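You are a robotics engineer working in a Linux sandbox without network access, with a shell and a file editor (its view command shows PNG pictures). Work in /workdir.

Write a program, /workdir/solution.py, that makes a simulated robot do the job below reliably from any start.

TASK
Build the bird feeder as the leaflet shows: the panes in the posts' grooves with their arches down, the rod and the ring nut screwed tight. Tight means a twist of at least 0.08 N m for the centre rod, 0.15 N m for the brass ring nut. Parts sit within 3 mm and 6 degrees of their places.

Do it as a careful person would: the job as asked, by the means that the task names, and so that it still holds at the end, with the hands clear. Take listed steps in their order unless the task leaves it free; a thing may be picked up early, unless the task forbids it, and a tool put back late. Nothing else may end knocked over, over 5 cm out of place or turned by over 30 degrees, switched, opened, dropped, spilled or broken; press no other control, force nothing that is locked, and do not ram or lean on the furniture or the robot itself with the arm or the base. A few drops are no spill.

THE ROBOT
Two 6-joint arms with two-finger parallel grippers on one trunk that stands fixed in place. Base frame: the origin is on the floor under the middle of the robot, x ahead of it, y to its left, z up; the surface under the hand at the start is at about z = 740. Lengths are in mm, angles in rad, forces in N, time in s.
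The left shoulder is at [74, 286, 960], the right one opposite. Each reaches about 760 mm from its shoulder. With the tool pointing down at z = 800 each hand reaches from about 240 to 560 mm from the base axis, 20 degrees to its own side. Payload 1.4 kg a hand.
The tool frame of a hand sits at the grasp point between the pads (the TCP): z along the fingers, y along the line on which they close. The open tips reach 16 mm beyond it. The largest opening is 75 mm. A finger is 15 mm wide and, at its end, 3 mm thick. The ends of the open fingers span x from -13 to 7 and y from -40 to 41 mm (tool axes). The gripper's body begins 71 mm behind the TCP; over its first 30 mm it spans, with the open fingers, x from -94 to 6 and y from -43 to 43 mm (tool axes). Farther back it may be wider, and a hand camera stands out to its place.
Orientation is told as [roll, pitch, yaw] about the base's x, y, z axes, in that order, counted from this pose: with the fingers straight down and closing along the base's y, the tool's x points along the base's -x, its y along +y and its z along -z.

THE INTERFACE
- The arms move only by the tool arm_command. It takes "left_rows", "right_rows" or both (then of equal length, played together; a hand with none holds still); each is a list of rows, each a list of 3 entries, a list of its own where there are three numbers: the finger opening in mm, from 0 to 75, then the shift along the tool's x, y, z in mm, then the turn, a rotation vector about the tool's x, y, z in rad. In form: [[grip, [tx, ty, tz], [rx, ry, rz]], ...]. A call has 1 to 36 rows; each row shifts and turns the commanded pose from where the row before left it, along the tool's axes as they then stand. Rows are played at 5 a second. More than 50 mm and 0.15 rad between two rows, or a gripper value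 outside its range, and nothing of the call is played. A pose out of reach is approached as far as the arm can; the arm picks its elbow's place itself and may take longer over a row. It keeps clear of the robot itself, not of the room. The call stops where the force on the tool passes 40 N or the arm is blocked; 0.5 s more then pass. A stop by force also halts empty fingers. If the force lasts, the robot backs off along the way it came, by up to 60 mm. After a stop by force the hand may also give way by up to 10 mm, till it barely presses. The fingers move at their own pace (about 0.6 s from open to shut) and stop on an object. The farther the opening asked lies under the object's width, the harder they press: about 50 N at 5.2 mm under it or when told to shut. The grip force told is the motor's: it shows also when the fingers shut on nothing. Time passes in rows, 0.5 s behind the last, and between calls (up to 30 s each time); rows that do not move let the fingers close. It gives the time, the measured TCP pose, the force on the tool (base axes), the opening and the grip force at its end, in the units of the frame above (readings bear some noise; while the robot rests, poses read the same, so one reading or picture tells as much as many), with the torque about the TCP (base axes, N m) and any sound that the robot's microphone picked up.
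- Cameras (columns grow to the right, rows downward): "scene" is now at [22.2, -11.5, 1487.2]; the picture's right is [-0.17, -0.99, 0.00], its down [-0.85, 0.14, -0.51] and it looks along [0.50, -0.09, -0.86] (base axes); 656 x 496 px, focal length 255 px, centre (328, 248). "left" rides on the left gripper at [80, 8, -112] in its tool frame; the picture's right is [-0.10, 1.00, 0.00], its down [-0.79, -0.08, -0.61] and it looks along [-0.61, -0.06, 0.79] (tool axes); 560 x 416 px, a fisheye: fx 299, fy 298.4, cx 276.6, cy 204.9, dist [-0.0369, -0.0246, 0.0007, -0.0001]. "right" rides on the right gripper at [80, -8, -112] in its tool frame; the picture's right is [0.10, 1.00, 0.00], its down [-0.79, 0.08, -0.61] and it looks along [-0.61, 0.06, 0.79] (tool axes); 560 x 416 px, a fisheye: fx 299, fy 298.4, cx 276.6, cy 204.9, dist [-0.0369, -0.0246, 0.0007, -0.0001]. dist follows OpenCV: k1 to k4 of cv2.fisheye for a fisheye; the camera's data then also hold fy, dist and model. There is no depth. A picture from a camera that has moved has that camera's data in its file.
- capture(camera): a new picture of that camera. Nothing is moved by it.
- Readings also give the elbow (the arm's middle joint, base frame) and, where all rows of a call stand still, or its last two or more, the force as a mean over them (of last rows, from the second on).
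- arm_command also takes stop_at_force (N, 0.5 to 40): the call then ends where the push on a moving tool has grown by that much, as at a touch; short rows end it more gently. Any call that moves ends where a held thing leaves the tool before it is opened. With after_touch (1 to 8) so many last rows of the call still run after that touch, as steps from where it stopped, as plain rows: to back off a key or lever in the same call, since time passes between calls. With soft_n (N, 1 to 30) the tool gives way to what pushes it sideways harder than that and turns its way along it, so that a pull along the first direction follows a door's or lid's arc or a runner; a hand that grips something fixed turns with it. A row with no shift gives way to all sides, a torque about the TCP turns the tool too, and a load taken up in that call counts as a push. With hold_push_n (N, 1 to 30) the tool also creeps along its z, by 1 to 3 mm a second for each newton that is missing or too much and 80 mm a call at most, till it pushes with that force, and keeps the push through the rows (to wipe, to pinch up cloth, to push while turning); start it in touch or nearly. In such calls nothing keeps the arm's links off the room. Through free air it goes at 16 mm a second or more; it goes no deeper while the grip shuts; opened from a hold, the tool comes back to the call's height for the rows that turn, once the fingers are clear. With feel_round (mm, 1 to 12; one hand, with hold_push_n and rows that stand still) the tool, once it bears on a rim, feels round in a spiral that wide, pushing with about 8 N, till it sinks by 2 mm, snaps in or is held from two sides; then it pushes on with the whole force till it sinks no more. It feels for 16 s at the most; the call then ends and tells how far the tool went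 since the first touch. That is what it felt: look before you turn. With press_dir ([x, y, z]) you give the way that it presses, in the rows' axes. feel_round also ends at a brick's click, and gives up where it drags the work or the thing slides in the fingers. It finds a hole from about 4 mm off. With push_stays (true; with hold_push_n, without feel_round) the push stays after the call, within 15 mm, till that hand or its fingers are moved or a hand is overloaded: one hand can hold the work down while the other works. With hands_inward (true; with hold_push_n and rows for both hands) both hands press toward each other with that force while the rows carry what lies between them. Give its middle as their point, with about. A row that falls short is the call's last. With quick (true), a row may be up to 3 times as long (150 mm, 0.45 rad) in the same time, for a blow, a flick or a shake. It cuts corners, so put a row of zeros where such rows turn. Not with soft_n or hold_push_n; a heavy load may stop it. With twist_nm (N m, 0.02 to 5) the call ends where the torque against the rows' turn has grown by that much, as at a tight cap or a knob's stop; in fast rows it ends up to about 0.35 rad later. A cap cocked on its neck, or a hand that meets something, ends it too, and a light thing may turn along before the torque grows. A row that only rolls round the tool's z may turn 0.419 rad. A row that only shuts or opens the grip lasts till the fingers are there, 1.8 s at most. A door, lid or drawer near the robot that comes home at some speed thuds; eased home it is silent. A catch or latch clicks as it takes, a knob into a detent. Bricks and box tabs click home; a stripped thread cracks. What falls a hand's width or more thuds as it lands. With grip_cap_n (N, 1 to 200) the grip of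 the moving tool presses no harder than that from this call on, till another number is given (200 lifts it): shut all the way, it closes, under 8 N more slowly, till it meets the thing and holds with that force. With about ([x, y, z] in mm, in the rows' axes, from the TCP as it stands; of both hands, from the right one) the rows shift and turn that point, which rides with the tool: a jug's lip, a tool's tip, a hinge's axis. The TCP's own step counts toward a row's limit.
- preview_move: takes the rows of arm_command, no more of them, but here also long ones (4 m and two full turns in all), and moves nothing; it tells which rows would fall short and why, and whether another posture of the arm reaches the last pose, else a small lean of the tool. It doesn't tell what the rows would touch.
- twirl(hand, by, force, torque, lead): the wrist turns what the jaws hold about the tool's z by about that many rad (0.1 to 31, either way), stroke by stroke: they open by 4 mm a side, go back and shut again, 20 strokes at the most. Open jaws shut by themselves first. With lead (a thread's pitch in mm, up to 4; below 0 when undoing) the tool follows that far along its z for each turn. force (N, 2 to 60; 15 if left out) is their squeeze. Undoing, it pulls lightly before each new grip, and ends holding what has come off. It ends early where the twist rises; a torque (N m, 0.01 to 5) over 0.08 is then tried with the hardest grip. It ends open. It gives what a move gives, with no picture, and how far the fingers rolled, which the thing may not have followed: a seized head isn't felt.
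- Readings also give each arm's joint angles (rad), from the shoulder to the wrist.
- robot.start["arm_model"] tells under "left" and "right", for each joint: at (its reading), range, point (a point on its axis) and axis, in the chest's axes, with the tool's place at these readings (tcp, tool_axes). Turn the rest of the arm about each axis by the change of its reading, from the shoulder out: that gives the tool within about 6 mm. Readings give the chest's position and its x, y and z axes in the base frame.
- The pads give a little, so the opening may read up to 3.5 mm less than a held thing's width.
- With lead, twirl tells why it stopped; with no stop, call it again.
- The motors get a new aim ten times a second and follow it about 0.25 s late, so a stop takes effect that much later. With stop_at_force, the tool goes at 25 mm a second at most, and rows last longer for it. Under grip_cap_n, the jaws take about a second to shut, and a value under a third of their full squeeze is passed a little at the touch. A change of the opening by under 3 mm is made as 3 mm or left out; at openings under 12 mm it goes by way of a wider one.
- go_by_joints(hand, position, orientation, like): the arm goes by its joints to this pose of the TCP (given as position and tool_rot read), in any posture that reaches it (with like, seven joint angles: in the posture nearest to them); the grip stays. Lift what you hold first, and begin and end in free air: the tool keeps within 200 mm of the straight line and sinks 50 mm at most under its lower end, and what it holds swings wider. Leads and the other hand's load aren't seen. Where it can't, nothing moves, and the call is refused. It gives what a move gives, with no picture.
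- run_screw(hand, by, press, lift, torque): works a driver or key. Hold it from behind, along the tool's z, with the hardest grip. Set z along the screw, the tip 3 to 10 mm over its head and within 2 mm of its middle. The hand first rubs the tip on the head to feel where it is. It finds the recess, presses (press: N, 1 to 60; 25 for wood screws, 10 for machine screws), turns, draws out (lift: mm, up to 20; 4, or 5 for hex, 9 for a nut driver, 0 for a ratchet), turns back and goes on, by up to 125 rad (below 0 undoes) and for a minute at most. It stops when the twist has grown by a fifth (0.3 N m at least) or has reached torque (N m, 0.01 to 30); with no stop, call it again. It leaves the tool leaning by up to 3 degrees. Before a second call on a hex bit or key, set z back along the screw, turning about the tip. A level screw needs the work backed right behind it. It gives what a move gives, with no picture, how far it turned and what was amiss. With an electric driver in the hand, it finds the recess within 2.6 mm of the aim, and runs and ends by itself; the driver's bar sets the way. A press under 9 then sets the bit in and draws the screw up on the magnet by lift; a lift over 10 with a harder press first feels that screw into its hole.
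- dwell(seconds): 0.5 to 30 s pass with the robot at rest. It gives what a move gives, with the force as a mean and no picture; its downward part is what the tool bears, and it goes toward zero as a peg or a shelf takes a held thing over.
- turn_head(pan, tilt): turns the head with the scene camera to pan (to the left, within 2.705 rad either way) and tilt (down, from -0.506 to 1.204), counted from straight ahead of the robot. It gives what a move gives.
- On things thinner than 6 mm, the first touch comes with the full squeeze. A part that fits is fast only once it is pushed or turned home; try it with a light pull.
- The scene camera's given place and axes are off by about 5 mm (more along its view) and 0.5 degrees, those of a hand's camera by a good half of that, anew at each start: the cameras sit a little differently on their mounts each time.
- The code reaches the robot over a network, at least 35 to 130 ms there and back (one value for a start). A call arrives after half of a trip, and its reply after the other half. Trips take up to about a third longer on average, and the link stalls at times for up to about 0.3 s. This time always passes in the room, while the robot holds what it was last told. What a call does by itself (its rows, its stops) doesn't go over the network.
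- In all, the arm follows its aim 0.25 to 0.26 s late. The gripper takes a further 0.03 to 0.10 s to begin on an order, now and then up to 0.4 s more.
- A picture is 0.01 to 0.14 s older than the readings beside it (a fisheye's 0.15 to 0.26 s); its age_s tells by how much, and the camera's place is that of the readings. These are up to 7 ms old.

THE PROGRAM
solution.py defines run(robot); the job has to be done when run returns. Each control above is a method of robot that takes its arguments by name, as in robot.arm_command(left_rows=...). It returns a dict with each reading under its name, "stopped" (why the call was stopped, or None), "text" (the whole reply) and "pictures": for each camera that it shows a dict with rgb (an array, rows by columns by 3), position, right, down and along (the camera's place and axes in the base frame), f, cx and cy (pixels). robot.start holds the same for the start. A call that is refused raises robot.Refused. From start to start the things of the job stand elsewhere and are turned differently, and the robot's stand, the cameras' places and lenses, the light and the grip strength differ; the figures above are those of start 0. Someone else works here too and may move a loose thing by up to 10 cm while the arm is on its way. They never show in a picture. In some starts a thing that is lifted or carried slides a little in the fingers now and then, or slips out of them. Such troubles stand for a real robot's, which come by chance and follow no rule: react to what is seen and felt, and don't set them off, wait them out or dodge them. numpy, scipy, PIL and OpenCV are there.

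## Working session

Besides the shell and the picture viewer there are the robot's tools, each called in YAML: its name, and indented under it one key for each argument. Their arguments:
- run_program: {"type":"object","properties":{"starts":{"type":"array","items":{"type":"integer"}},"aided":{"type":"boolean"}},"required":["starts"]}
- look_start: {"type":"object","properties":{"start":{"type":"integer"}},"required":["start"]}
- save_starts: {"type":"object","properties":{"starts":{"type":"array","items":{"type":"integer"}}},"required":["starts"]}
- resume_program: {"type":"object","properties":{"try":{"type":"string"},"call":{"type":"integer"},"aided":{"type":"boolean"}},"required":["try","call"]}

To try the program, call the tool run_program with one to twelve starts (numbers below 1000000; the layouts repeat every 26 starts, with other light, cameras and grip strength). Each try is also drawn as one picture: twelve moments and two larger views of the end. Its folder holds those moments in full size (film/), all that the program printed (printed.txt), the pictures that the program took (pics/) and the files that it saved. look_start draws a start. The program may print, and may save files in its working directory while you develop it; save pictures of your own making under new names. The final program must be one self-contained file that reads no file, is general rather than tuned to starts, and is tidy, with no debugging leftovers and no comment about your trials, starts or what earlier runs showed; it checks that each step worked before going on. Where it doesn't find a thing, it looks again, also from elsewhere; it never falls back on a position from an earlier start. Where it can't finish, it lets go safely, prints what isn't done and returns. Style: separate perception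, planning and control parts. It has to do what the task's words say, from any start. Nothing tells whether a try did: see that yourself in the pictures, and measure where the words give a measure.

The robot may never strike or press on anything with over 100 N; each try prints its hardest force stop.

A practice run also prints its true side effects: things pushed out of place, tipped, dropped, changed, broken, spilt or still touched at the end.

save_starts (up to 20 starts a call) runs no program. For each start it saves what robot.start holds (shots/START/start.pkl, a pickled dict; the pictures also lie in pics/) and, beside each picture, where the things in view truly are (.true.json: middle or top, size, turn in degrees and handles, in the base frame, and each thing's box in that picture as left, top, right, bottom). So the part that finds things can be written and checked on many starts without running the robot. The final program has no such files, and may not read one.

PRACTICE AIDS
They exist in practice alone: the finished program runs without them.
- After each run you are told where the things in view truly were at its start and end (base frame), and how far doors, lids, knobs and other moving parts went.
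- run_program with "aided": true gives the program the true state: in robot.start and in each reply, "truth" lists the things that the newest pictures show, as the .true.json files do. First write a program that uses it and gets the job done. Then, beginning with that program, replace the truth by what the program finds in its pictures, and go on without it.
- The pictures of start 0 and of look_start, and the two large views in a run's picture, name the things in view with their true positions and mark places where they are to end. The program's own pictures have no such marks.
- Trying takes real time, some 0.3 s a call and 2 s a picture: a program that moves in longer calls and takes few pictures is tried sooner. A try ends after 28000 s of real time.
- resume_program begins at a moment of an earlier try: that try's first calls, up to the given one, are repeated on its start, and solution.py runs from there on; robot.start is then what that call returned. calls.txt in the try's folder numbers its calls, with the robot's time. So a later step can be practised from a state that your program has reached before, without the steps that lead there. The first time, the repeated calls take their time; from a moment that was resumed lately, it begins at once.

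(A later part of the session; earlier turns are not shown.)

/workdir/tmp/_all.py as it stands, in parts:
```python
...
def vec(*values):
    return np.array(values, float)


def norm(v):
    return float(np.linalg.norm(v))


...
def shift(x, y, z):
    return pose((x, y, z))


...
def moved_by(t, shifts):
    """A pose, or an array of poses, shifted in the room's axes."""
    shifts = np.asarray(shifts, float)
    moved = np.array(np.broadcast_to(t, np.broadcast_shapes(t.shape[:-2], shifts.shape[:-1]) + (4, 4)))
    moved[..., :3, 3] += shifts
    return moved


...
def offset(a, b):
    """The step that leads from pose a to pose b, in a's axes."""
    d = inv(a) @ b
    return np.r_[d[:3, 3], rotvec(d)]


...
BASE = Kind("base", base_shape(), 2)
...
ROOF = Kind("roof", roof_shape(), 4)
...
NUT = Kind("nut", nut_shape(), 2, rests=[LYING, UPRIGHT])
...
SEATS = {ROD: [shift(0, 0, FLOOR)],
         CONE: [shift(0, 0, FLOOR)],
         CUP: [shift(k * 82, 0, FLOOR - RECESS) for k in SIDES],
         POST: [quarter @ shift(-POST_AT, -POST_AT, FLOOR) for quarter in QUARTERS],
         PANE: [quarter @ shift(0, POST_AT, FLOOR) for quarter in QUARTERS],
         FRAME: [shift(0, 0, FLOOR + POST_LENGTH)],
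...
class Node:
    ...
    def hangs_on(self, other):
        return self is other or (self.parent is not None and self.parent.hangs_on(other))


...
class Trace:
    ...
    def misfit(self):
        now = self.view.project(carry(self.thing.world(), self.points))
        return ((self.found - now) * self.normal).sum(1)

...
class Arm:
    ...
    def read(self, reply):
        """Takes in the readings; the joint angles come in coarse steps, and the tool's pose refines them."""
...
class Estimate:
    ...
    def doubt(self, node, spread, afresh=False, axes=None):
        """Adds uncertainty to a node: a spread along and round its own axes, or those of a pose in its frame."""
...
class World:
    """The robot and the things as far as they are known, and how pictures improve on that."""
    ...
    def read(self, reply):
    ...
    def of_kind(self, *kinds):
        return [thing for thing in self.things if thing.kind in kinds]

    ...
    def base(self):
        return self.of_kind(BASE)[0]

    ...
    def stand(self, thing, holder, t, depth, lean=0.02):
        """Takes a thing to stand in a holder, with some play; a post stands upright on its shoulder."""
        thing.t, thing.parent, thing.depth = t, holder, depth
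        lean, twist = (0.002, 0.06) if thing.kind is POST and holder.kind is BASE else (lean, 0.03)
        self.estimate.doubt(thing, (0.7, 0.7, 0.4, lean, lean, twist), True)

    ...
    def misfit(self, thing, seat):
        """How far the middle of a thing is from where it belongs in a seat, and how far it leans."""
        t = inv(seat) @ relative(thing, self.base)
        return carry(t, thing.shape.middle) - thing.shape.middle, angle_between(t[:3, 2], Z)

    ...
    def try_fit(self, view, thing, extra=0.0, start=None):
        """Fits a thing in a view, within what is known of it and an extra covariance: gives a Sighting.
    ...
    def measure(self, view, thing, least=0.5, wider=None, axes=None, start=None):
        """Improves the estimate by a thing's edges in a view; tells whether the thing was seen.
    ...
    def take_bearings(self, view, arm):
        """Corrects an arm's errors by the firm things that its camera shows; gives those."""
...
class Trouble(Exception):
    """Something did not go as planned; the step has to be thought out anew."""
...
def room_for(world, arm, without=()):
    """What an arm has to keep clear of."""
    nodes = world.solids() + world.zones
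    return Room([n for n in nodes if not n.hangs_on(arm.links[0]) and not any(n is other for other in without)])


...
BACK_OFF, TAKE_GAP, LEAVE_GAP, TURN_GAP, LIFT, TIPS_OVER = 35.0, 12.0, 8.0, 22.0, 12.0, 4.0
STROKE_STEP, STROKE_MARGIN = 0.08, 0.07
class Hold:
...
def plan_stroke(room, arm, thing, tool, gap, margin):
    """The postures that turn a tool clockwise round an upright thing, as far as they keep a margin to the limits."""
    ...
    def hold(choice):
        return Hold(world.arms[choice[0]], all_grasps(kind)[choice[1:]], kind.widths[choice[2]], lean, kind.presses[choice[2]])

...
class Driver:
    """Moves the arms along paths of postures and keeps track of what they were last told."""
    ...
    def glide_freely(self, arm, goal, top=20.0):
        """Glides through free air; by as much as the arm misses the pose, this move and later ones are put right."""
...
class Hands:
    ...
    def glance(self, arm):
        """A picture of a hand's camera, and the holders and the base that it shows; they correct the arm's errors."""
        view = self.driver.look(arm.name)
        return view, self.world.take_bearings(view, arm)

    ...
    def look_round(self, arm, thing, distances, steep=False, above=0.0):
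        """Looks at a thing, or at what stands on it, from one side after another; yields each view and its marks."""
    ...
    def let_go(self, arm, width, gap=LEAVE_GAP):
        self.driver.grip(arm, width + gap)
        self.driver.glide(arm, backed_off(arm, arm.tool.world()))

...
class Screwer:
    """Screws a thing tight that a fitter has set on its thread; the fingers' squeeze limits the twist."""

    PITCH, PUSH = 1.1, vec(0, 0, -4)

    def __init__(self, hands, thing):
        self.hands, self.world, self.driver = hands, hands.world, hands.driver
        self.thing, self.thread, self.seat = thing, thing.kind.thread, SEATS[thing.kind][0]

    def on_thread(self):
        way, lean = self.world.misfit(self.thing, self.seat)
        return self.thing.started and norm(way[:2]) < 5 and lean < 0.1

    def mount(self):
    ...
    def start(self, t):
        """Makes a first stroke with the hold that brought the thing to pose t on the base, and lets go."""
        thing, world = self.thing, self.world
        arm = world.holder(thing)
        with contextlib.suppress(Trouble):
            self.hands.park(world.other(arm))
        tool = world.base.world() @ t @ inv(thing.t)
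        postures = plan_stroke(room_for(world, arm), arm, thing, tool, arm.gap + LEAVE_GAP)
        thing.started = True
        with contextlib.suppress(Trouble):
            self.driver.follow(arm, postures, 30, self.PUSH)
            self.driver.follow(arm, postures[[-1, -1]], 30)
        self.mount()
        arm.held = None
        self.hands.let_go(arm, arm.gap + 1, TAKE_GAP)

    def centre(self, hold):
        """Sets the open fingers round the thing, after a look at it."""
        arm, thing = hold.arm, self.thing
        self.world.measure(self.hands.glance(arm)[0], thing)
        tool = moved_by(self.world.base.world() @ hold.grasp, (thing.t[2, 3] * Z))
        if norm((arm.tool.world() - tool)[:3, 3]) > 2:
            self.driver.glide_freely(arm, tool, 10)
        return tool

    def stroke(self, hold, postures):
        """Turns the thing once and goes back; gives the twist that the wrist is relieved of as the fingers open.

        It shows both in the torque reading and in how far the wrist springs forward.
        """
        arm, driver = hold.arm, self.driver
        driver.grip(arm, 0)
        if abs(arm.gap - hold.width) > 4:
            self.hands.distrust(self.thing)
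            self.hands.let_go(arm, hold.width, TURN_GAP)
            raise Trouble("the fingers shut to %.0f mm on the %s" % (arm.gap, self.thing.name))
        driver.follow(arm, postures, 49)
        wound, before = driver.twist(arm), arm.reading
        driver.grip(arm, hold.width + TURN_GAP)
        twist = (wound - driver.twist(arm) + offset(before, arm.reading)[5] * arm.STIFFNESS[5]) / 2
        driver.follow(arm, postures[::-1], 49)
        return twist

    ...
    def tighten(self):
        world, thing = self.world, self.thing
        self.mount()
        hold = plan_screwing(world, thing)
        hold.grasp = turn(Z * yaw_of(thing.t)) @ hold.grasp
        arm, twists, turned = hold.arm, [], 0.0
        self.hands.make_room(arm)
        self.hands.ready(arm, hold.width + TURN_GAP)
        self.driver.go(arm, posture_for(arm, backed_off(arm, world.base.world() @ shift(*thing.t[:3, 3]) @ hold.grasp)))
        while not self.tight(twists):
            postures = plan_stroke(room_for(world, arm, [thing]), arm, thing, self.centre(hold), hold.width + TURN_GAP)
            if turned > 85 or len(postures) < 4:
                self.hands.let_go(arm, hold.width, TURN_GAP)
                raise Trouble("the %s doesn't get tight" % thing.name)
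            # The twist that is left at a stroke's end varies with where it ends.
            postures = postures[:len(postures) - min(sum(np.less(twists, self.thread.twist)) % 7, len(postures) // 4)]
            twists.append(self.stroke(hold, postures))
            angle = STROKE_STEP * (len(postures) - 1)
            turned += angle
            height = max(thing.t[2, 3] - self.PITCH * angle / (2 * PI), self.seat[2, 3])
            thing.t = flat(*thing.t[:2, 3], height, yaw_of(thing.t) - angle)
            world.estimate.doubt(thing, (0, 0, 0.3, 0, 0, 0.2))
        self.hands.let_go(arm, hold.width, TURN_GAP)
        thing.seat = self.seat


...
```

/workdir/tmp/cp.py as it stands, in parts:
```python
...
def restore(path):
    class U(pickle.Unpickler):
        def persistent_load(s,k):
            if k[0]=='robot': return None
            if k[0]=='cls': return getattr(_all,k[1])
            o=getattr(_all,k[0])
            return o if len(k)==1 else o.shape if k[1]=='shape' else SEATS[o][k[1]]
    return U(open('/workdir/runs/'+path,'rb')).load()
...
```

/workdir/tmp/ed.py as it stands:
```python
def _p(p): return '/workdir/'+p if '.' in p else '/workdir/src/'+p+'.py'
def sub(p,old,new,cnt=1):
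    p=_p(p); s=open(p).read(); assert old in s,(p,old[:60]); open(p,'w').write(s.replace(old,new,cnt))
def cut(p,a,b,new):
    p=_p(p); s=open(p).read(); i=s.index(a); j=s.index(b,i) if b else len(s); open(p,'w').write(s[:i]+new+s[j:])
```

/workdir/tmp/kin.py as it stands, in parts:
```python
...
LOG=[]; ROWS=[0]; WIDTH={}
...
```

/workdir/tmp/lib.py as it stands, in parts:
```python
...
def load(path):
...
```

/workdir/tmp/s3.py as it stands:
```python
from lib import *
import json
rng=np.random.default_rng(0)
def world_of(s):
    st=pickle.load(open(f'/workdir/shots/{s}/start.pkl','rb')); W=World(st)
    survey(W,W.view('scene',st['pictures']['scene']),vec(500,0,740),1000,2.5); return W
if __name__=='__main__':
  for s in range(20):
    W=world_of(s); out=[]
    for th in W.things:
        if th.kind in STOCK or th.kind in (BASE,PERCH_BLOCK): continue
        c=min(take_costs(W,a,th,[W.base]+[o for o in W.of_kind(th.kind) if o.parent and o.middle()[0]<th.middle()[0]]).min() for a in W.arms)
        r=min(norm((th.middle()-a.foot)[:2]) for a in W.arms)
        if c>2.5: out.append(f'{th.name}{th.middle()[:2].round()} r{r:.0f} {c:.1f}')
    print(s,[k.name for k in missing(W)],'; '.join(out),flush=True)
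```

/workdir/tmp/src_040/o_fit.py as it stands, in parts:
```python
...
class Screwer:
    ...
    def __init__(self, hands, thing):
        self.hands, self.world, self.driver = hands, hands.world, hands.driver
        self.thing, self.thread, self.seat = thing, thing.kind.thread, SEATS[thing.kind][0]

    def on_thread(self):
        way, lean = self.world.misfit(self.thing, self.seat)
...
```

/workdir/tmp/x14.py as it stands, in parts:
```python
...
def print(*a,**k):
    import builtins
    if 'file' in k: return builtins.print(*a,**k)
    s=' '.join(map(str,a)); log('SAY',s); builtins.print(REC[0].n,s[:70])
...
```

```bash
cd /workdir/tmp; python3 - <<'E'
from ed import *
sub('o_fit','''    PITCH, PUSH = 1.1, vec(0, 0, -4)
''','''    PITCH, PUSH, DRAWN = 1.1, vec(0, 0, -4), vec(12, 12, 0, 0, 0, 0.12)
''')
sub('o_fit','''        way, lean = self.world.misfit(self.thing, self.seat)
        return self.thing.started and norm(way[:2]) < 5 and lean < 0.1
''','''        """Whether the thing stands on its thread; nowhere else does the nut stay upright as high as the ridge."""
        way, lean = self.world.misfit(self.thing, self.seat)
        aloft = self.thing.kind is NUT and abs(way[2]) < 12 and lean < 0.25
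        return self.thing.started and (aloft or (norm(way[:2]) < 5 and lean < 0.1))
''')
sub('o_fit','thing, tool, arm.gap + LEAVE_GAP)','thing, tool, arm.gap + LEAVE_GAP, 0.031)')
cut('o_fit','    def centre(self, hold):','    def stroke(','''    def sees_feeder(self, marks):
        return any(mark.hangs_on(self.world.base) for mark in marks)

    def find_feeder(self, arm):
        """Looks round for the feeder, which the hand may have drawn along."""
        world = self.world
        world.estimate.doubt(world.base, self.DRAWN)
        for _, marks in self.hands.look_round(arm, world.base, (300, 260, 300, 340), above=70):
            if world.base in marks and len(marks) > len(world.of_kind(ROOF)):
                return

    def centre(self, hold):
        """Sets the open fingers round the thing, after a look at it and at the feeder."""
        world, arm, thing = self.world, hold.arm, self.thing
        view, marks = self.hands.glance(arm)
        if not self.sees_feeder(marks):
            world.estimate.doubt(world.base, World.NUDGE)
            if not self.sees_feeder(world.take_bearings(view, arm)):
                self.hands.let_go(arm, hold.width, TURN_GAP)
                self.find_feeder(arm)
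                raise Trouble("the feeder has moved")
        world.measure(view, thing)
        tool = moved_by(world.base.world() @ hold.grasp, (thing.t[2, 3] * Z))
        if norm((arm.tool.world() - tool)[:3, 3]) > 2:
            self.driver.glide_freely(arm, tool, 10)
        return tool

''')
sub('o_fit','''            postures = plan_stroke(room_for(world, arm, [thing]), arm, thing, self.centre(hold), hold.width + TURN_GAP)
''','''            tool, room = self.centre(hold), room_for(world, arm, [thing])
            postures = plan_stroke(room, arm, thing, tool, hold.width + TURN_GAP, STROKE_MARGIN)
''')
E
grep -n "def load" -A12 lib.py; cat > g8.py <<'E'
from cp import *
run='040_start126'
L=load(run); print(len(L))
for start,idx in ((0,(926,1000,1005,1011,1038,1045)),(0,(1061,1063,1065,1067,1069,1071,1073,1075,1077,1079))):
  for c in idx:
    W=restore(run+'/cp0867.pkl').world
    for n,kw,r,tag in L[c-6:c]:
        if 'left_position' in r: W.read(r)
    n,kw,r,tag=L[c-1]; assert n=='capture',n
    nut=W.of_kind(NUT)[0]; W.stand(nut,W.base,SEATS[NUT][0]@shift(0,0,5),5)
    arm=W.left if kw['camera']=='left' else W.right
    v=W.view(kw['camera'],r['pictures'][kw['camera']]); t0=W.base.t.copy()
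    if c<1050:
        m=W.take_bearings(v,arm); a=[x.name for x in m]
        if not m: W.estimate.doubt(W.base,World.NUDGE); m=W.take_bearings(v,arm)
    else:
        a=None; W.estimate.doubt(W.base,Screwer.DRAWN); m=W.take_bearings(v,arm)
    print(c,a,[x.name for x in m],offset(t0,W.base.t).round(2),'roof share %.2f'%W.try_fit(v,W.of_kind(ROOF)[0]).share)
E
OMP_NUM_THREADS=1 python3 g8.py
```

```text
22:def load(path):
23-    out=[]
24-    with open(path if path.endswith('pkl') else f'/workdir/runs/{path}/log.pkl','rb') as f:
25-        while True:
26-            try: x=pickle.load(f)
27-            except EOFError: break
28-            for p in x[2].get('pictures',{}).values(): p['rgb']=cv2.imdecode(p['rgb'],1)
29-            out.append(x)
30-    return out
1340Traceback (most recent call last):
  File "/workdir/tmp/g8.py", line 9, in <module>
    n,kw,r,tag=L[c-1]; assert n=='capture',n
                              ^^^^^^^^^^^^
AssertionError: arm_command
```

```bash
cd /workdir/tmp; sed -i 's/L\[c-6:c\]/L[c-6:c+1]/; s/tag=L\[c-1\]/tag=L[c]/' g8.py; OMP_NUM_THREADS=1 python3 g8.py
```

```text
1340
926 ['base', 'perch block'] ['base', 'perch block'] [-0.06 -0.01  0.    0.    0.   -0.  ] roof share 0.42
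1000 ['base', 'perch block'] ['base', 'perch block'] [-0.04  0.05  0.    0.    0.    0.  ] roof share 0.15
1005 ['base', 'perch block'] ['base', 'perch block'] [-0.05  0.06  0.    0.    0.    0.  ] roof share 0.12
1011 ['base', 'perch block'] ['base', 'perch block'] [-0.07  0.05  0.    0.    0.    0.  ] roof share 0.09
1038 ['perch block'] ['perch block'] [ 0. -0. -0.  0.  0. -0.] roof share 0.09
1045 ['perch block'] ['perch block'] [ 0.  0. -0. -0. -0.  0.] roof share 0.07
1061 None ['base', 'roof', 'perch block', 'pane rack', 'post rack', 'rod block'] [-5.41 21.04 -0.   -0.    0.   -0.15] roof share 0.90
1063 None ['base', 'roof', 'perch block', 'pane rack', 'post rack'] [-4.81 20.33  0.    0.   -0.   -0.15] roof share 0.87
1065 None ['base', 'roof', 'perch block', 'pane rack', 'post rack'] [-4.95 20.    0.    0.    0.   -0.16] roof share 0.93
1067 None ['base', 'perch block', 'pane rack', 'post rack', 'rod block'] [-8.15 26.45 -0.    0.   -0.   -0.1 ] roof share 0.21
1069 None ['roof', 'perch block', 'pane rack', 'post rack', 'rod block'] [-5.11 19.54 -0.   -0.    0.   -0.15] roof share 0.92
1071 None ['base', 'roof', 'perch block', 'pane rack', 'post rack', 'rod block'] [-4.14 20.32  0.    0.    0.   -0.15] roof share 0.92
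1073 None ['base', 'roof', 'perch block', 'pane rack', 'post rack'] [-5.67 20.38 -0.   -0.    0.   -0.16] roof share 0.94
1075 None ['base', 'roof', 'perch block', 'pane rack', 'post rack'] [-4.85 20.34  0.   -0.    0.   -0.15] roof share 0.93
1077 None ['base', 'roof', 'perch block', 'pane rack', 'post rack', 'rod block'] [-4.66 19.55  0.    0.    0.   -0.15] roof share 0.90
1079 None ['roof', 'perch block', 'pane rack', 'post rack', 'rod block'] [-5.31 19.56 -0.    0.   -0.   -0.15] roof share 0.86
```

```bash
cd /workdir/tmp; python3 - <<'E'
from ed import *
sub('o_fit','''        self.thing, self.thread, self.seat = thing, thing.kind.thread, SEATS[thing.kind][0]
''','''        self.thing, self.thread, self.seat = thing, thing.kind.thread, SEATS[thing.kind][0]
        self.mark = next((roof for roof in self.world.of_kind(ROOF) if roof.seat is not None), self.world.base)
''')
cut('o_fit','    def sees_feeder(self','        world.measure(view, thing)\n','''    def find_feeder(self, arm):
        """Looks round for the feeder, which the hand may have drawn along."""
        world = self.world
        world.estimate.doubt(world.base, self.DRAWN)
        for _, marks in self.hands.look_round(arm, world.base, (300, 260, 300, 340), above=70):
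            if self.mark in marks:
                return
            world.estimate.doubt(world.base, self.DRAWN)

    def centre(self, hold):
        """Sets the open fingers round the thing, after a look at it and at the feeder."""
        world, arm, thing = self.world, hold.arm, self.thing
        view, marks = self.hands.glance(arm)
        if self.mark not in marks:
            world.estimate.doubt(world.base, World.NUDGE)
            if self.mark not in world.take_bearings(view, arm):
                self.hands.let_go(arm, hold.width, TURN_GAP)
                self.find_feeder(arm)
                raise Trouble("the feeder has moved")
''')
E
sed -i 's/if not m: W.est/if W.of_kind(ROOF)[0] not in m: W.est/; s/(926,1000,1005,1011,1038,1045)/(920,926,932,937,995,1000,1005,1011,1038,1045)/' g8.py; OMP_NUM_THREADS=1 python3 g8.py | head -11; sed -n '/^class Screwer/,$p' ../src/o_fit.py
```

```text
1340
920 ['base', 'roof', 'perch block'] ['base', 'roof', 'perch block'] [ 0.02 -0.04 -0.   -0.   -0.    0.  ] roof share 0.94
926 ['base', 'perch block'] ['base', 'roof', 'perch block'] [-1.76  2.33 -0.06 -0.    0.   -0.03] roof share 0.90
932 ['base', 'perch block'] ['base', 'roof', 'perch block'] [-1.75  2.36 -0.03 -0.   -0.   -0.03] roof share 0.94
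937 ['base', 'perch block'] ['base', 'roof', 'perch block'] [-1.72  2.27  0.06 -0.   -0.   -0.03] roof share 0.91
995 ['base', 'perch block'] ['base', 'roof', 'perch block'] [-1.73  2.42  0.08 -0.   -0.   -0.03] roof share 0.92
1000 ['base', 'perch block'] ['base', 'roof', 'perch block'] [-3.73  5.64  0.    0.   -0.   -0.06] roof share 0.92
1005 ['base', 'perch block'] ['base', 'roof', 'perch block'] [-4.94  7.83 -0.19  0.   -0.   -0.08] roof share 0.92
1011 ['base', 'perch block'] ['base', 'roof', 'perch block'] [-4.98  7.88 -0.14  0.   -0.   -0.08] roof share 0.90
1038 ['perch block'] ['perch block'] [ 0. -0. -0.  0.  0. -0.] roof share 0.78
1045 ['perch block'] ['base', 'roof', 'perch block'] [-5.62 20.55 -0.17 -0.    0.   -0.15] roof share 0.92
class Screwer:
    """Screws a thing tight that a fitter has set on its thread; the fingers' squeeze limits the twist."""

    PITCH, PUSH, DRAWN = 1.1, vec(0, 0, -4), vec(12, 12, 0, 0, 0, 0.12)

    def __init__(self, hands, thing):
        self.hands, self.world, self.driver = hands, hands.world, hands.driver
        self.thing, self.thread, self.seat = thing, thing.kind.thread, SEATS[thing.kind][0]
        self.mark = next((roof for roof in self.world.of_kind(ROOF) if roof.seat is not None), self.world.base)

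    def on_thread(self):
        """Whether the thing stands on its thread; nowhere else does the nut stay upright as high as the ridge."""
        way, lean = self.world.misfit(self.thing, self.seat)
        aloft = self.thing.kind is NUT and abs(way[2]) < 12 and lean < 0.25
        return self.thing.started and (aloft or (norm(way[:2]) < 5 and lean < 0.1))

    def mount(self):
        """Takes the thing to stand on its thread, as high and as turned as it is thought to be."""
        t = relative(self.thing, self.world.base)
        self.world.stand(self.thing, self.world.base, flat(0, 0, t[2, 3], yaw_of(t)), self.thing.kind.entry, 0.004)

    def start(self, t):
        """Makes a first stroke with the hold that brought the thing to pose t on the base, and lets go."""
        thing, world = self.thing, self.world
        arm = world.holder(thing)
        with contextlib.suppress(Trouble):
            self.hands.park(world.other(arm))
        tool = world.base.world() @ t @ inv(thing.t)
        postures = plan_stroke(room_for(world, arm), arm, thing, tool, arm.gap + LEAVE_GAP, 0.031)
        thing.started = True
        with contextlib.suppress(Trouble):
            self.driver.follow(arm, postures, 30, self.PUSH)
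            self.driver.follow(arm, postures[[-1, -1]], 30)
        self.mount()
        arm.held = None
        self.hands.let_go(arm, arm.gap + 1, TAKE_GAP)

    def find_feeder(self, arm):
        """Looks round for the feeder, which the hand may have drawn along."""
        world = self.world
        world.estimate.doubt(world.base, self.DRAWN)
        for _, marks in self.hands.look_round(arm, world.base, (300, 260, 300, 340), above=70):
            if self.mark in marks:
                return
            world.estimate.doubt(world.base, self.DRAWN)

    def centre(self, hold):
        """Sets the open fingers round the thing, after a look at it and at the feeder."""
        world, arm, thing = self.world, hold.arm, self.thing
        view, marks = self.hands.glance(arm)
        if self.mark not in marks:
            world.estimate.doubt(world.base, World.NUDGE)
            if self.mark not in world.take_bearings(view, arm):
                self.hands.let_go(arm, hold.width, TURN_GAP)
                self.find_feeder(arm)
                raise Trouble("the feeder has moved")
        world.measure(view, thing)
        tool = moved_by(world.base.world() @ hold.grasp, (thing.t[2, 3] * Z))
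        if norm((arm.tool.world() - tool)[:3, 3]) > 2:
            self.driver.glide_freely(arm, tool, 10)
        return tool

    def stroke(self, hold, postures):
        """Turns the thing once and goes back; gives the twist that the wrist is relieved of as the fingers open.

        It shows both in the torque reading and in how far the wrist springs forward.
        """
        arm, driver = hold.arm, self.driver
        driver.grip(arm, 0)
        if abs(arm.gap - hold.width) > 4:
            self.hands.distrust(self.thing)
            self.hands.let_go(arm, hold.width, TURN_GAP)
            raise Trouble("the fingers shut to %.0f mm on the %s" % (arm.gap, self.thing.name))
        driver.follow(arm, postures, 49)
        wound, before = driver.twist(arm), arm.reading
        driver.grip(arm, hold.width + TURN_GAP)
        twist = (wound - driver.twist(arm) + offset(before, arm.reading)[5] * arm.STIFFNESS[5]) / 2
        driver.follow(arm, postures[::-1], 49)
        return twist

    def tight(self, twists):
        """Whether the thing is down and the last strokes' twist is enough; a mean of few readings has to be higher."""
        firm = any(len(twists) >= count and np.mean(twists[-count:]) > self.thread.twist + extra
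                   for count, extra in ((2, 0.06), (3, 0.03), (7, 0.01)))
        return firm and self.thing.t[2, 3] < self.seat[2, 3] + 1

    def tighten(self):
        world, thing = self.world, self.thing
        self.mount()
        hold = plan_screwing(world, thing)
        hold.grasp = turn(Z * yaw_of(thing.t)) @ hold.grasp
        arm, twists, turned = hold.arm, [], 0.0
        self.hands.make_room(arm)
        self.hands.ready(arm, hold.width + TURN_GAP)
        self.driver.go(arm, posture_for(arm, backed_off(arm, world.base.world() @ shift(*thing.t[:3, 3]) @ hold.grasp)))
        while not self.tight(twists):
            tool, room = self.centre(hold), room_for(world, arm, [thing])
            postures = plan_stroke(room, arm, thing, tool, hold.width + TURN_GAP, STROKE_MARGIN)
            if turned > 85 or len(postures) < 4:
                self.hands.let_go(arm, hold.width, TURN_GAP)
                raise Trouble("the %s doesn't get tight" % thing.name)
            # The twist that is left at a stroke's end varies with where it ends.
            postures = postures[:len(postures) - min(sum(np.less(twists, self.thread.twist)) % 7, len(postures) // 4)]
            twists.append(self.stroke(hold, postures))
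            angle = STROKE_STEP * (len(postures) - 1)
            turned += angle
            height = max(thing.t[2, 3] - self.PITCH * angle / (2 * PI), self.seat[2, 3])
            thing.t = flat(*thing.t[:2, 3], height, yaw_of(thing.t) - angle)
            world.estimate.doubt(thing, (0, 0, 0.3, 0, 0, 0.2))
        self.hands.let_go(arm, hold.width, TURN_GAP)
        thing.seat = self.seat
```

```bash
cd /workdir/tmp; cat kin.py
```

```text
"""kinematic harness: kin.py START [seed] -- runs the planning of the whole job with a perfect robot"""
from cp import *
import _all,json,os,traceback
from s3 import world_of
NAMES={'green perch':PERCH,'seed cone':CONE,'feeder base':BASE}
class Fake:
    class Refused(Exception): pass
LOG=[]; ROWS=[0]; WIDTH={}
def setq(arm,q,gap=None):
    arm.q=q.copy()
    if gap is not None: arm.gap=gap
    for j,a,x in zip(arm.joints,arm.axes,q): j.t=turn(a*x)
    for f,s in zip(arm.fingers,(1,-1)): f.t=shift(0,s*arm.gap/2,0)
def play(self,arm,postures,**o):
    q=arm.q
    for stop,_ in self._rows(arm,postures): q=np.clip(q,stop-self.DRAG,stop+self.DRAG); ROWS[0]+=1; self.aims[arm]=stop
    ROWS[0]+=3; setq(arm,q,self.grips[arm] or WIDTH.get(arm,0))
Driver.play=play
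class V:
    def __init__(s,n): s.n=n
    def eye(s): return s.n.world()[:3,3]
Driver.look=lambda s,n: V((s.world.left if n=='left' else s.world.right).camera)
Driver.turn_head=lambda *a: None
def measure(s,view,thing,*a,**k):
    s.estimate.doubt(thing,(.1,.1,.1,.001,.001,.001),True); return True
Fitter.check_hold=lambda s:0; World.try_fit=lambda s,*a,**k: Sighting(99,1,1,0,0,None,None)
World.rival=lambda s,v,t,p:(0,t.t)
World.measure=measure; World.measure_held=measure; World.unsure=lambda s,n,r=None: math.sqrt(s.estimate.covariance[s.estimate.slots[n],s.estimate.slots[n]][0,0])
World.take_bearings=lambda s,v,a: [t for t in s.of_kind(BASE) if measure(s,v,t)]
_all.rediscover=lambda w,v,t: measure(w,v,t)
_co=Hands.close_on
def close_on(s,hold,thing): WIDTH[hold.arm]=hold.width-1; _co(s,hold,thing)
Hands.close_on=close_on
def tighten(s):
    s.thing.t=s.seat.copy(); hold=plan_screwing(s.world,s.thing); s.thing.seat=s.seat; s.hands.make_room(hold.arm)
    s.driver.go(hold.arm,posture_for(hold.arm,backed_off(hold.arm,s.thing.world()@hold.grasp)))
Screwer.tighten=tighten
Hands.search=lambda s,k: True
def td(s,t):
    p=t.kind.settled(t.world()); take_to_lie(s.world,t,shift(0,0,TABLE)@t.kind.resting(p)); measure(s.world,None,t); return True
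Hands.track_down=td
if os.path.exists('kinx.py'): exec(open('kinx.py').read())
def tr(cls,n,tag):
    f=getattr(cls,n)
    def g(s,*a):
        LOG.append(tag(s,*a)); return f(s,*a)
    setattr(cls,n,g)
tr(Hands,'take',lambda s,h,t:' '+t.name[:4]+h.arm.name[0].upper()); tr(Hands,'hand_over',lambda *a:'>'); tr(Hands,'put_down',lambda *a:'v'); tr(Hands,'draw',lambda s,a,*b:' rake' if a.held else ' draw'); tr(Hands,'drag',lambda *a:' drag')
_lo=Fitter.lower
def lower(s):
    if len(s.onlookers)<2: LOG.append('(blind)')
    _lo(s)
Fitter.lower=lower
def insist(self,action,*a):
    for i in range(2):
        try: return action(*a)
        except Trouble as e: LOG.append(' [%s@%s]'%(e,'/'.join(f.name for f in traceback.extract_tb(e.__traceback__)[2:] if f.name not in ('g','go','plan_route','lower','close_on')))); last=e
    raise last
Job.insist=insist
def job_of(s):
    cps=sorted(glob.glob(f'/workdir/runs/02[0569]_start{s}/cp002[0-7].pkl')+glob.glob(f'/workdir/runs/03[248]_start{s}/cp002[0-7].pkl')+glob.glob(f'/workdir/runs/009_start{s}/cp0021.pkl'))
    if cps:
        job=restore(cps[-1].split('runs/')[1]); W=job.world; W.__dict__.setdefault('refuted',[]); W.plate.shape=plate_shape()
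        for a in W.arms: a.__dict__.setdefault('pinch',0)
    else:
        r=Fake(); r.start=pickle.load(open(f'/workdir/shots/{s}/start.pkl','rb')); job=Job(r); W=job.world
        survey(W,W.view('scene',r.start['pictures']['scene']),vec(500,0,740),1000,2.5)
        T=json.load(open(f'/workdir/shots/{s}/pics/000_scene.true.json'))['things']
        for k in missing(W):
            for t in T:
                if k.name in t['name'] and not any(norm(o.middle()[:2]-t['centre'][:2])<25 for o in W.of_kind(k)) and len(W.of_kind(k))<WANTED[k]:
                    th=Thing(k,pose()); rest=k.rests[0][0]; p=flat(0,0,TABLE,np.radians(t['yaw']))@rest
                    p[:2,3]+=np.array(t['centre'][:2])-carry(p,k.shape.middle)[:2]; W.things.append(th); W.lay(th,p,1,.01)
    for th in W.of_kind(CONE,CUP):
        if th.t[2,2]<.9: W.lay(th,flat(*th.middle()[:2],TABLE,0),1,.01)
    for t in W.things: t.__dict__.setdefault("astray",False); t.__dict__.setdefault("started",False); t.__dict__.setdefault("misses",0); t.shape=t.kind.shape
    W.__dict__.setdefault('knocks',[]); job.hands.__dict__.setdefault('misses',collections.Counter())
    job.driver.rng=np.random.default_rng(1); job.misfits=0; job.put_off=collections.Counter(); W.zones[0].shape=zone_shape((300,W.sides[0]-VERGE,TABLE),(1200,-1500,950))
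    job.driver.robot=Fake(); return job
if __name__=='__main__':
  seed=int(os.environ.get('SEED',0))
  for s in map(int,sys.argv[1:]):
    LOG.clear(); ROWS[0]=0; t0=time.process_time(); job=job_of(s); W=job.world; job.rng=job.hands.rng=np.random.default_rng(seed); miss=[k.name for k in missing(W)]
    try:
        job.insist(job.place_base); J=eval(os.environ.get('JIT','0,0,0')); W.base.t=moved_by(W.base.t@turn(Z*J[2]),vec(J[0],J[1],0)); LOG.append(' site%s'%np.r_[W.base.t[:2,3],np.degrees(yaw_of(W.base.t))].round())
        job.due=lambda: [k for k in SEATS if len(W.free_seats(k))>len(SEATS[k])-len(W.of_kind(k))]
        while job.due(): job.insist(job.advance)
        job.clear_hands(); res='OK'
    except Trouble as e: res='FAIL'
    except Exception: res='CRASH'; traceback.print_exc()
    if res!='OK':
        from top import topview
        cv2.imwrite(f'/tmp/kin{s}.png',topview(W,arms=True,label=str(s)))
    print(s,res,miss or '',''.join(LOG),'| sim %d cpu %d'%(ROWS[0]/5,time.process_time()-t0),flush=True)
```

```bash
cd /workdir/tmp; ls kinx.py 2>/dev/null; python3 - <<'E'
s=open('kin.py').read()
s=s.replace("Screwer.tighten=tighten\n","""if os.environ.get('REAL'):
    _st=Screwer.stroke; _c=[0]
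    def stroke(s,hold,postures):
        WIDTH[hold.arm]=hold.width-1; _st(s,hold,postures); LOG.append('%d,'%len(postures)); return .3*(s.thing.t[2,3]<s.seat[2,3]+.1)
    Screwer.stroke=stroke; Driver.twist=lambda s,a:0.
    def tb(s,v,a):
        _c[0]+=bool(s.of_kind(NUT)[0].started)
        return [t for t in s.of_kind(BASE,ROOF) if (t.kind is BASE or t.seat is not None and _c[0] not in (3,4,5)) and measure(s,v,t)]
    World.take_bearings=tb
else: Screwer.tighten=tighten
""")
open('kin.py','w').write(s)
E
(REAL=1 OMP_NUM_THREADS=1 python3 kin.py 22 > k1.txt 2>&1 &) ; REAL=1 OMP_NUM_THREADS=1 python3 kin.py 3; sleep 5; cat k1.txt; cd ..; cat build.py
```

```text
3 OK   framLv cupLv drag site[336.  -0.   0.] rodR44,43,42,41,40,39,38,44,43,42, coneR cupL cupL postR postR postR postR paneR paneR paneR paneR framL percR> draw percL> percR>(blind) percR roofL washL nutL>44,43, [the feeder has moved@install/tighten/centre]44,43,42,41,40,39,38,44,43,42,42, | sim 1476 cpu 60
22 OK   percRv drag site[336.   0.   0.] rodR44,43,42,41,40,39,38,44,43,42,41,40, coneR cupL cupR postR postR postR postR paneR paneR paneR paneR framL percR>(blind) percR percR>(blind) percR>(blind) roofL draw washR nutL>44,43, [the feeder has moved@install/tighten/centre]44,43,42,41,40,39,38,44,43,42,41,40,40, | sim 1482 cpu 56
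import glob,sys
src=''.join(open(f).read() for f in sorted(glob.glob('/workdir/src/[a-z]_*.py')))
for f in sys.argv[1:]: src+='\n\n'+open(f).read()
compile(src,'solution.py','exec')
open('/workdir/solution.py','w').write(src)
```

```bash
cd /workdir; for r in 034 038 040; do for d in runs/${r}_start*; do echo -n "$(stat -c %y $d/cp00[012]*.pkl | head -1 | cut -c12-16)-$(stat -c %y $d/dev.txt | cut -c12-16) "; done; echo; done; python3 build.py tmp/rec.py tmp/dev.py tmp/x7.py; cat tmp/x7.py; cat tmp/rec.py; python3 -m pyflakes solution.py 2>&1 | head
```

```text
09:23-12:33 09:23-11:04 09:23-11:07 09:23-11:02 09:23-10:59 09:22-11:23 09:23-11:17 09:23-10:50 09:22-10:14 09:23-10:54 09:22-11:32 09:22-12:21 
15:01-17:20 15:01-16:33 15:01-16:30 15:02-16:26 15:02-16:28 15:02-16:29 15:01-16:29 15:02-17:00 15:01-16:44 15:01-17:24 15:01-16:27 15:01-16:29 
18:01-19:23 18:01-20:08 18:01-19:32 18:01-19:27 18:01-19:25 18:01-20:02 18:01-19:34 18:02-19:44 -19:41 18:02-19:34 18:02-20:25 18:02-19:30 
def print(*a,**k):
    import builtins
    if 'file' in k: return builtins.print(*a,**k)
    s=' '.join(map(str,a)); log('SAY',s); builtins.print(s[:90])
def script(job,resumed):
    if not resumed: return job.build()
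    while job.due(): job.insist(job.advance)
# ---- development recorder
import pickle,time,os,zlib
np.set_printoptions(precision=2,suppress=True,linewidth=200)
class Recorder:
    def __init__(s,robot):
        s.r=robot; s.start=robot.start; s.Refused=robot.Refused; s.f=open('log.pkl','wb'); s.n=0; s.tag=''; s.t=0; s.wait=0
        s.put(('start',{},robot.start,''))
    def put(s,x):
        r=dict(x[2]); r['pictures']={k:{**p,'rgb':cv2.imencode('.png',p['rgb'])[1]} for k,p in r.get('pictures',{}).items()}
        pickle.dump((x[0],x[1],r,x[3]),s.f); s.f.flush()
    def __getattr__(s,name):
        def call(**kw):
            t=time.time(); r=getattr(s.r,name)(**kw); s.wait+=time.time()-t; s.n+=1; s.t=r.get('time',s.t); s.put((name,kw,r,s.tag)); return r
        return call
python3.13: No module named pyflakesstat: cannot statx 'runs/040_start118/cp00[012]*.pkl': No such file or directory
```

```bash
cd /workdir; ls runs | sed 's/.*start//' | sort -nu | tr '\n' ' '; cp -r src tmp/src_041; df -h /workdir | tail -1
```

```text
0 1 2 3 4 5 6 7 8 9 10 11 12 13 14 15 16 17 18 19 20 21 22 23 24 25 27 28 29 30 31 32 33 34 35 36 37 38 39 40 41 42 43 44 45 52 53 54 55 56 57 58 59 60 61 62 63 64 66 68 69 105 107 110 112 113 114 116 117 118 124 126 128 /dev/vda        252G   21G   61G  26% /
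```

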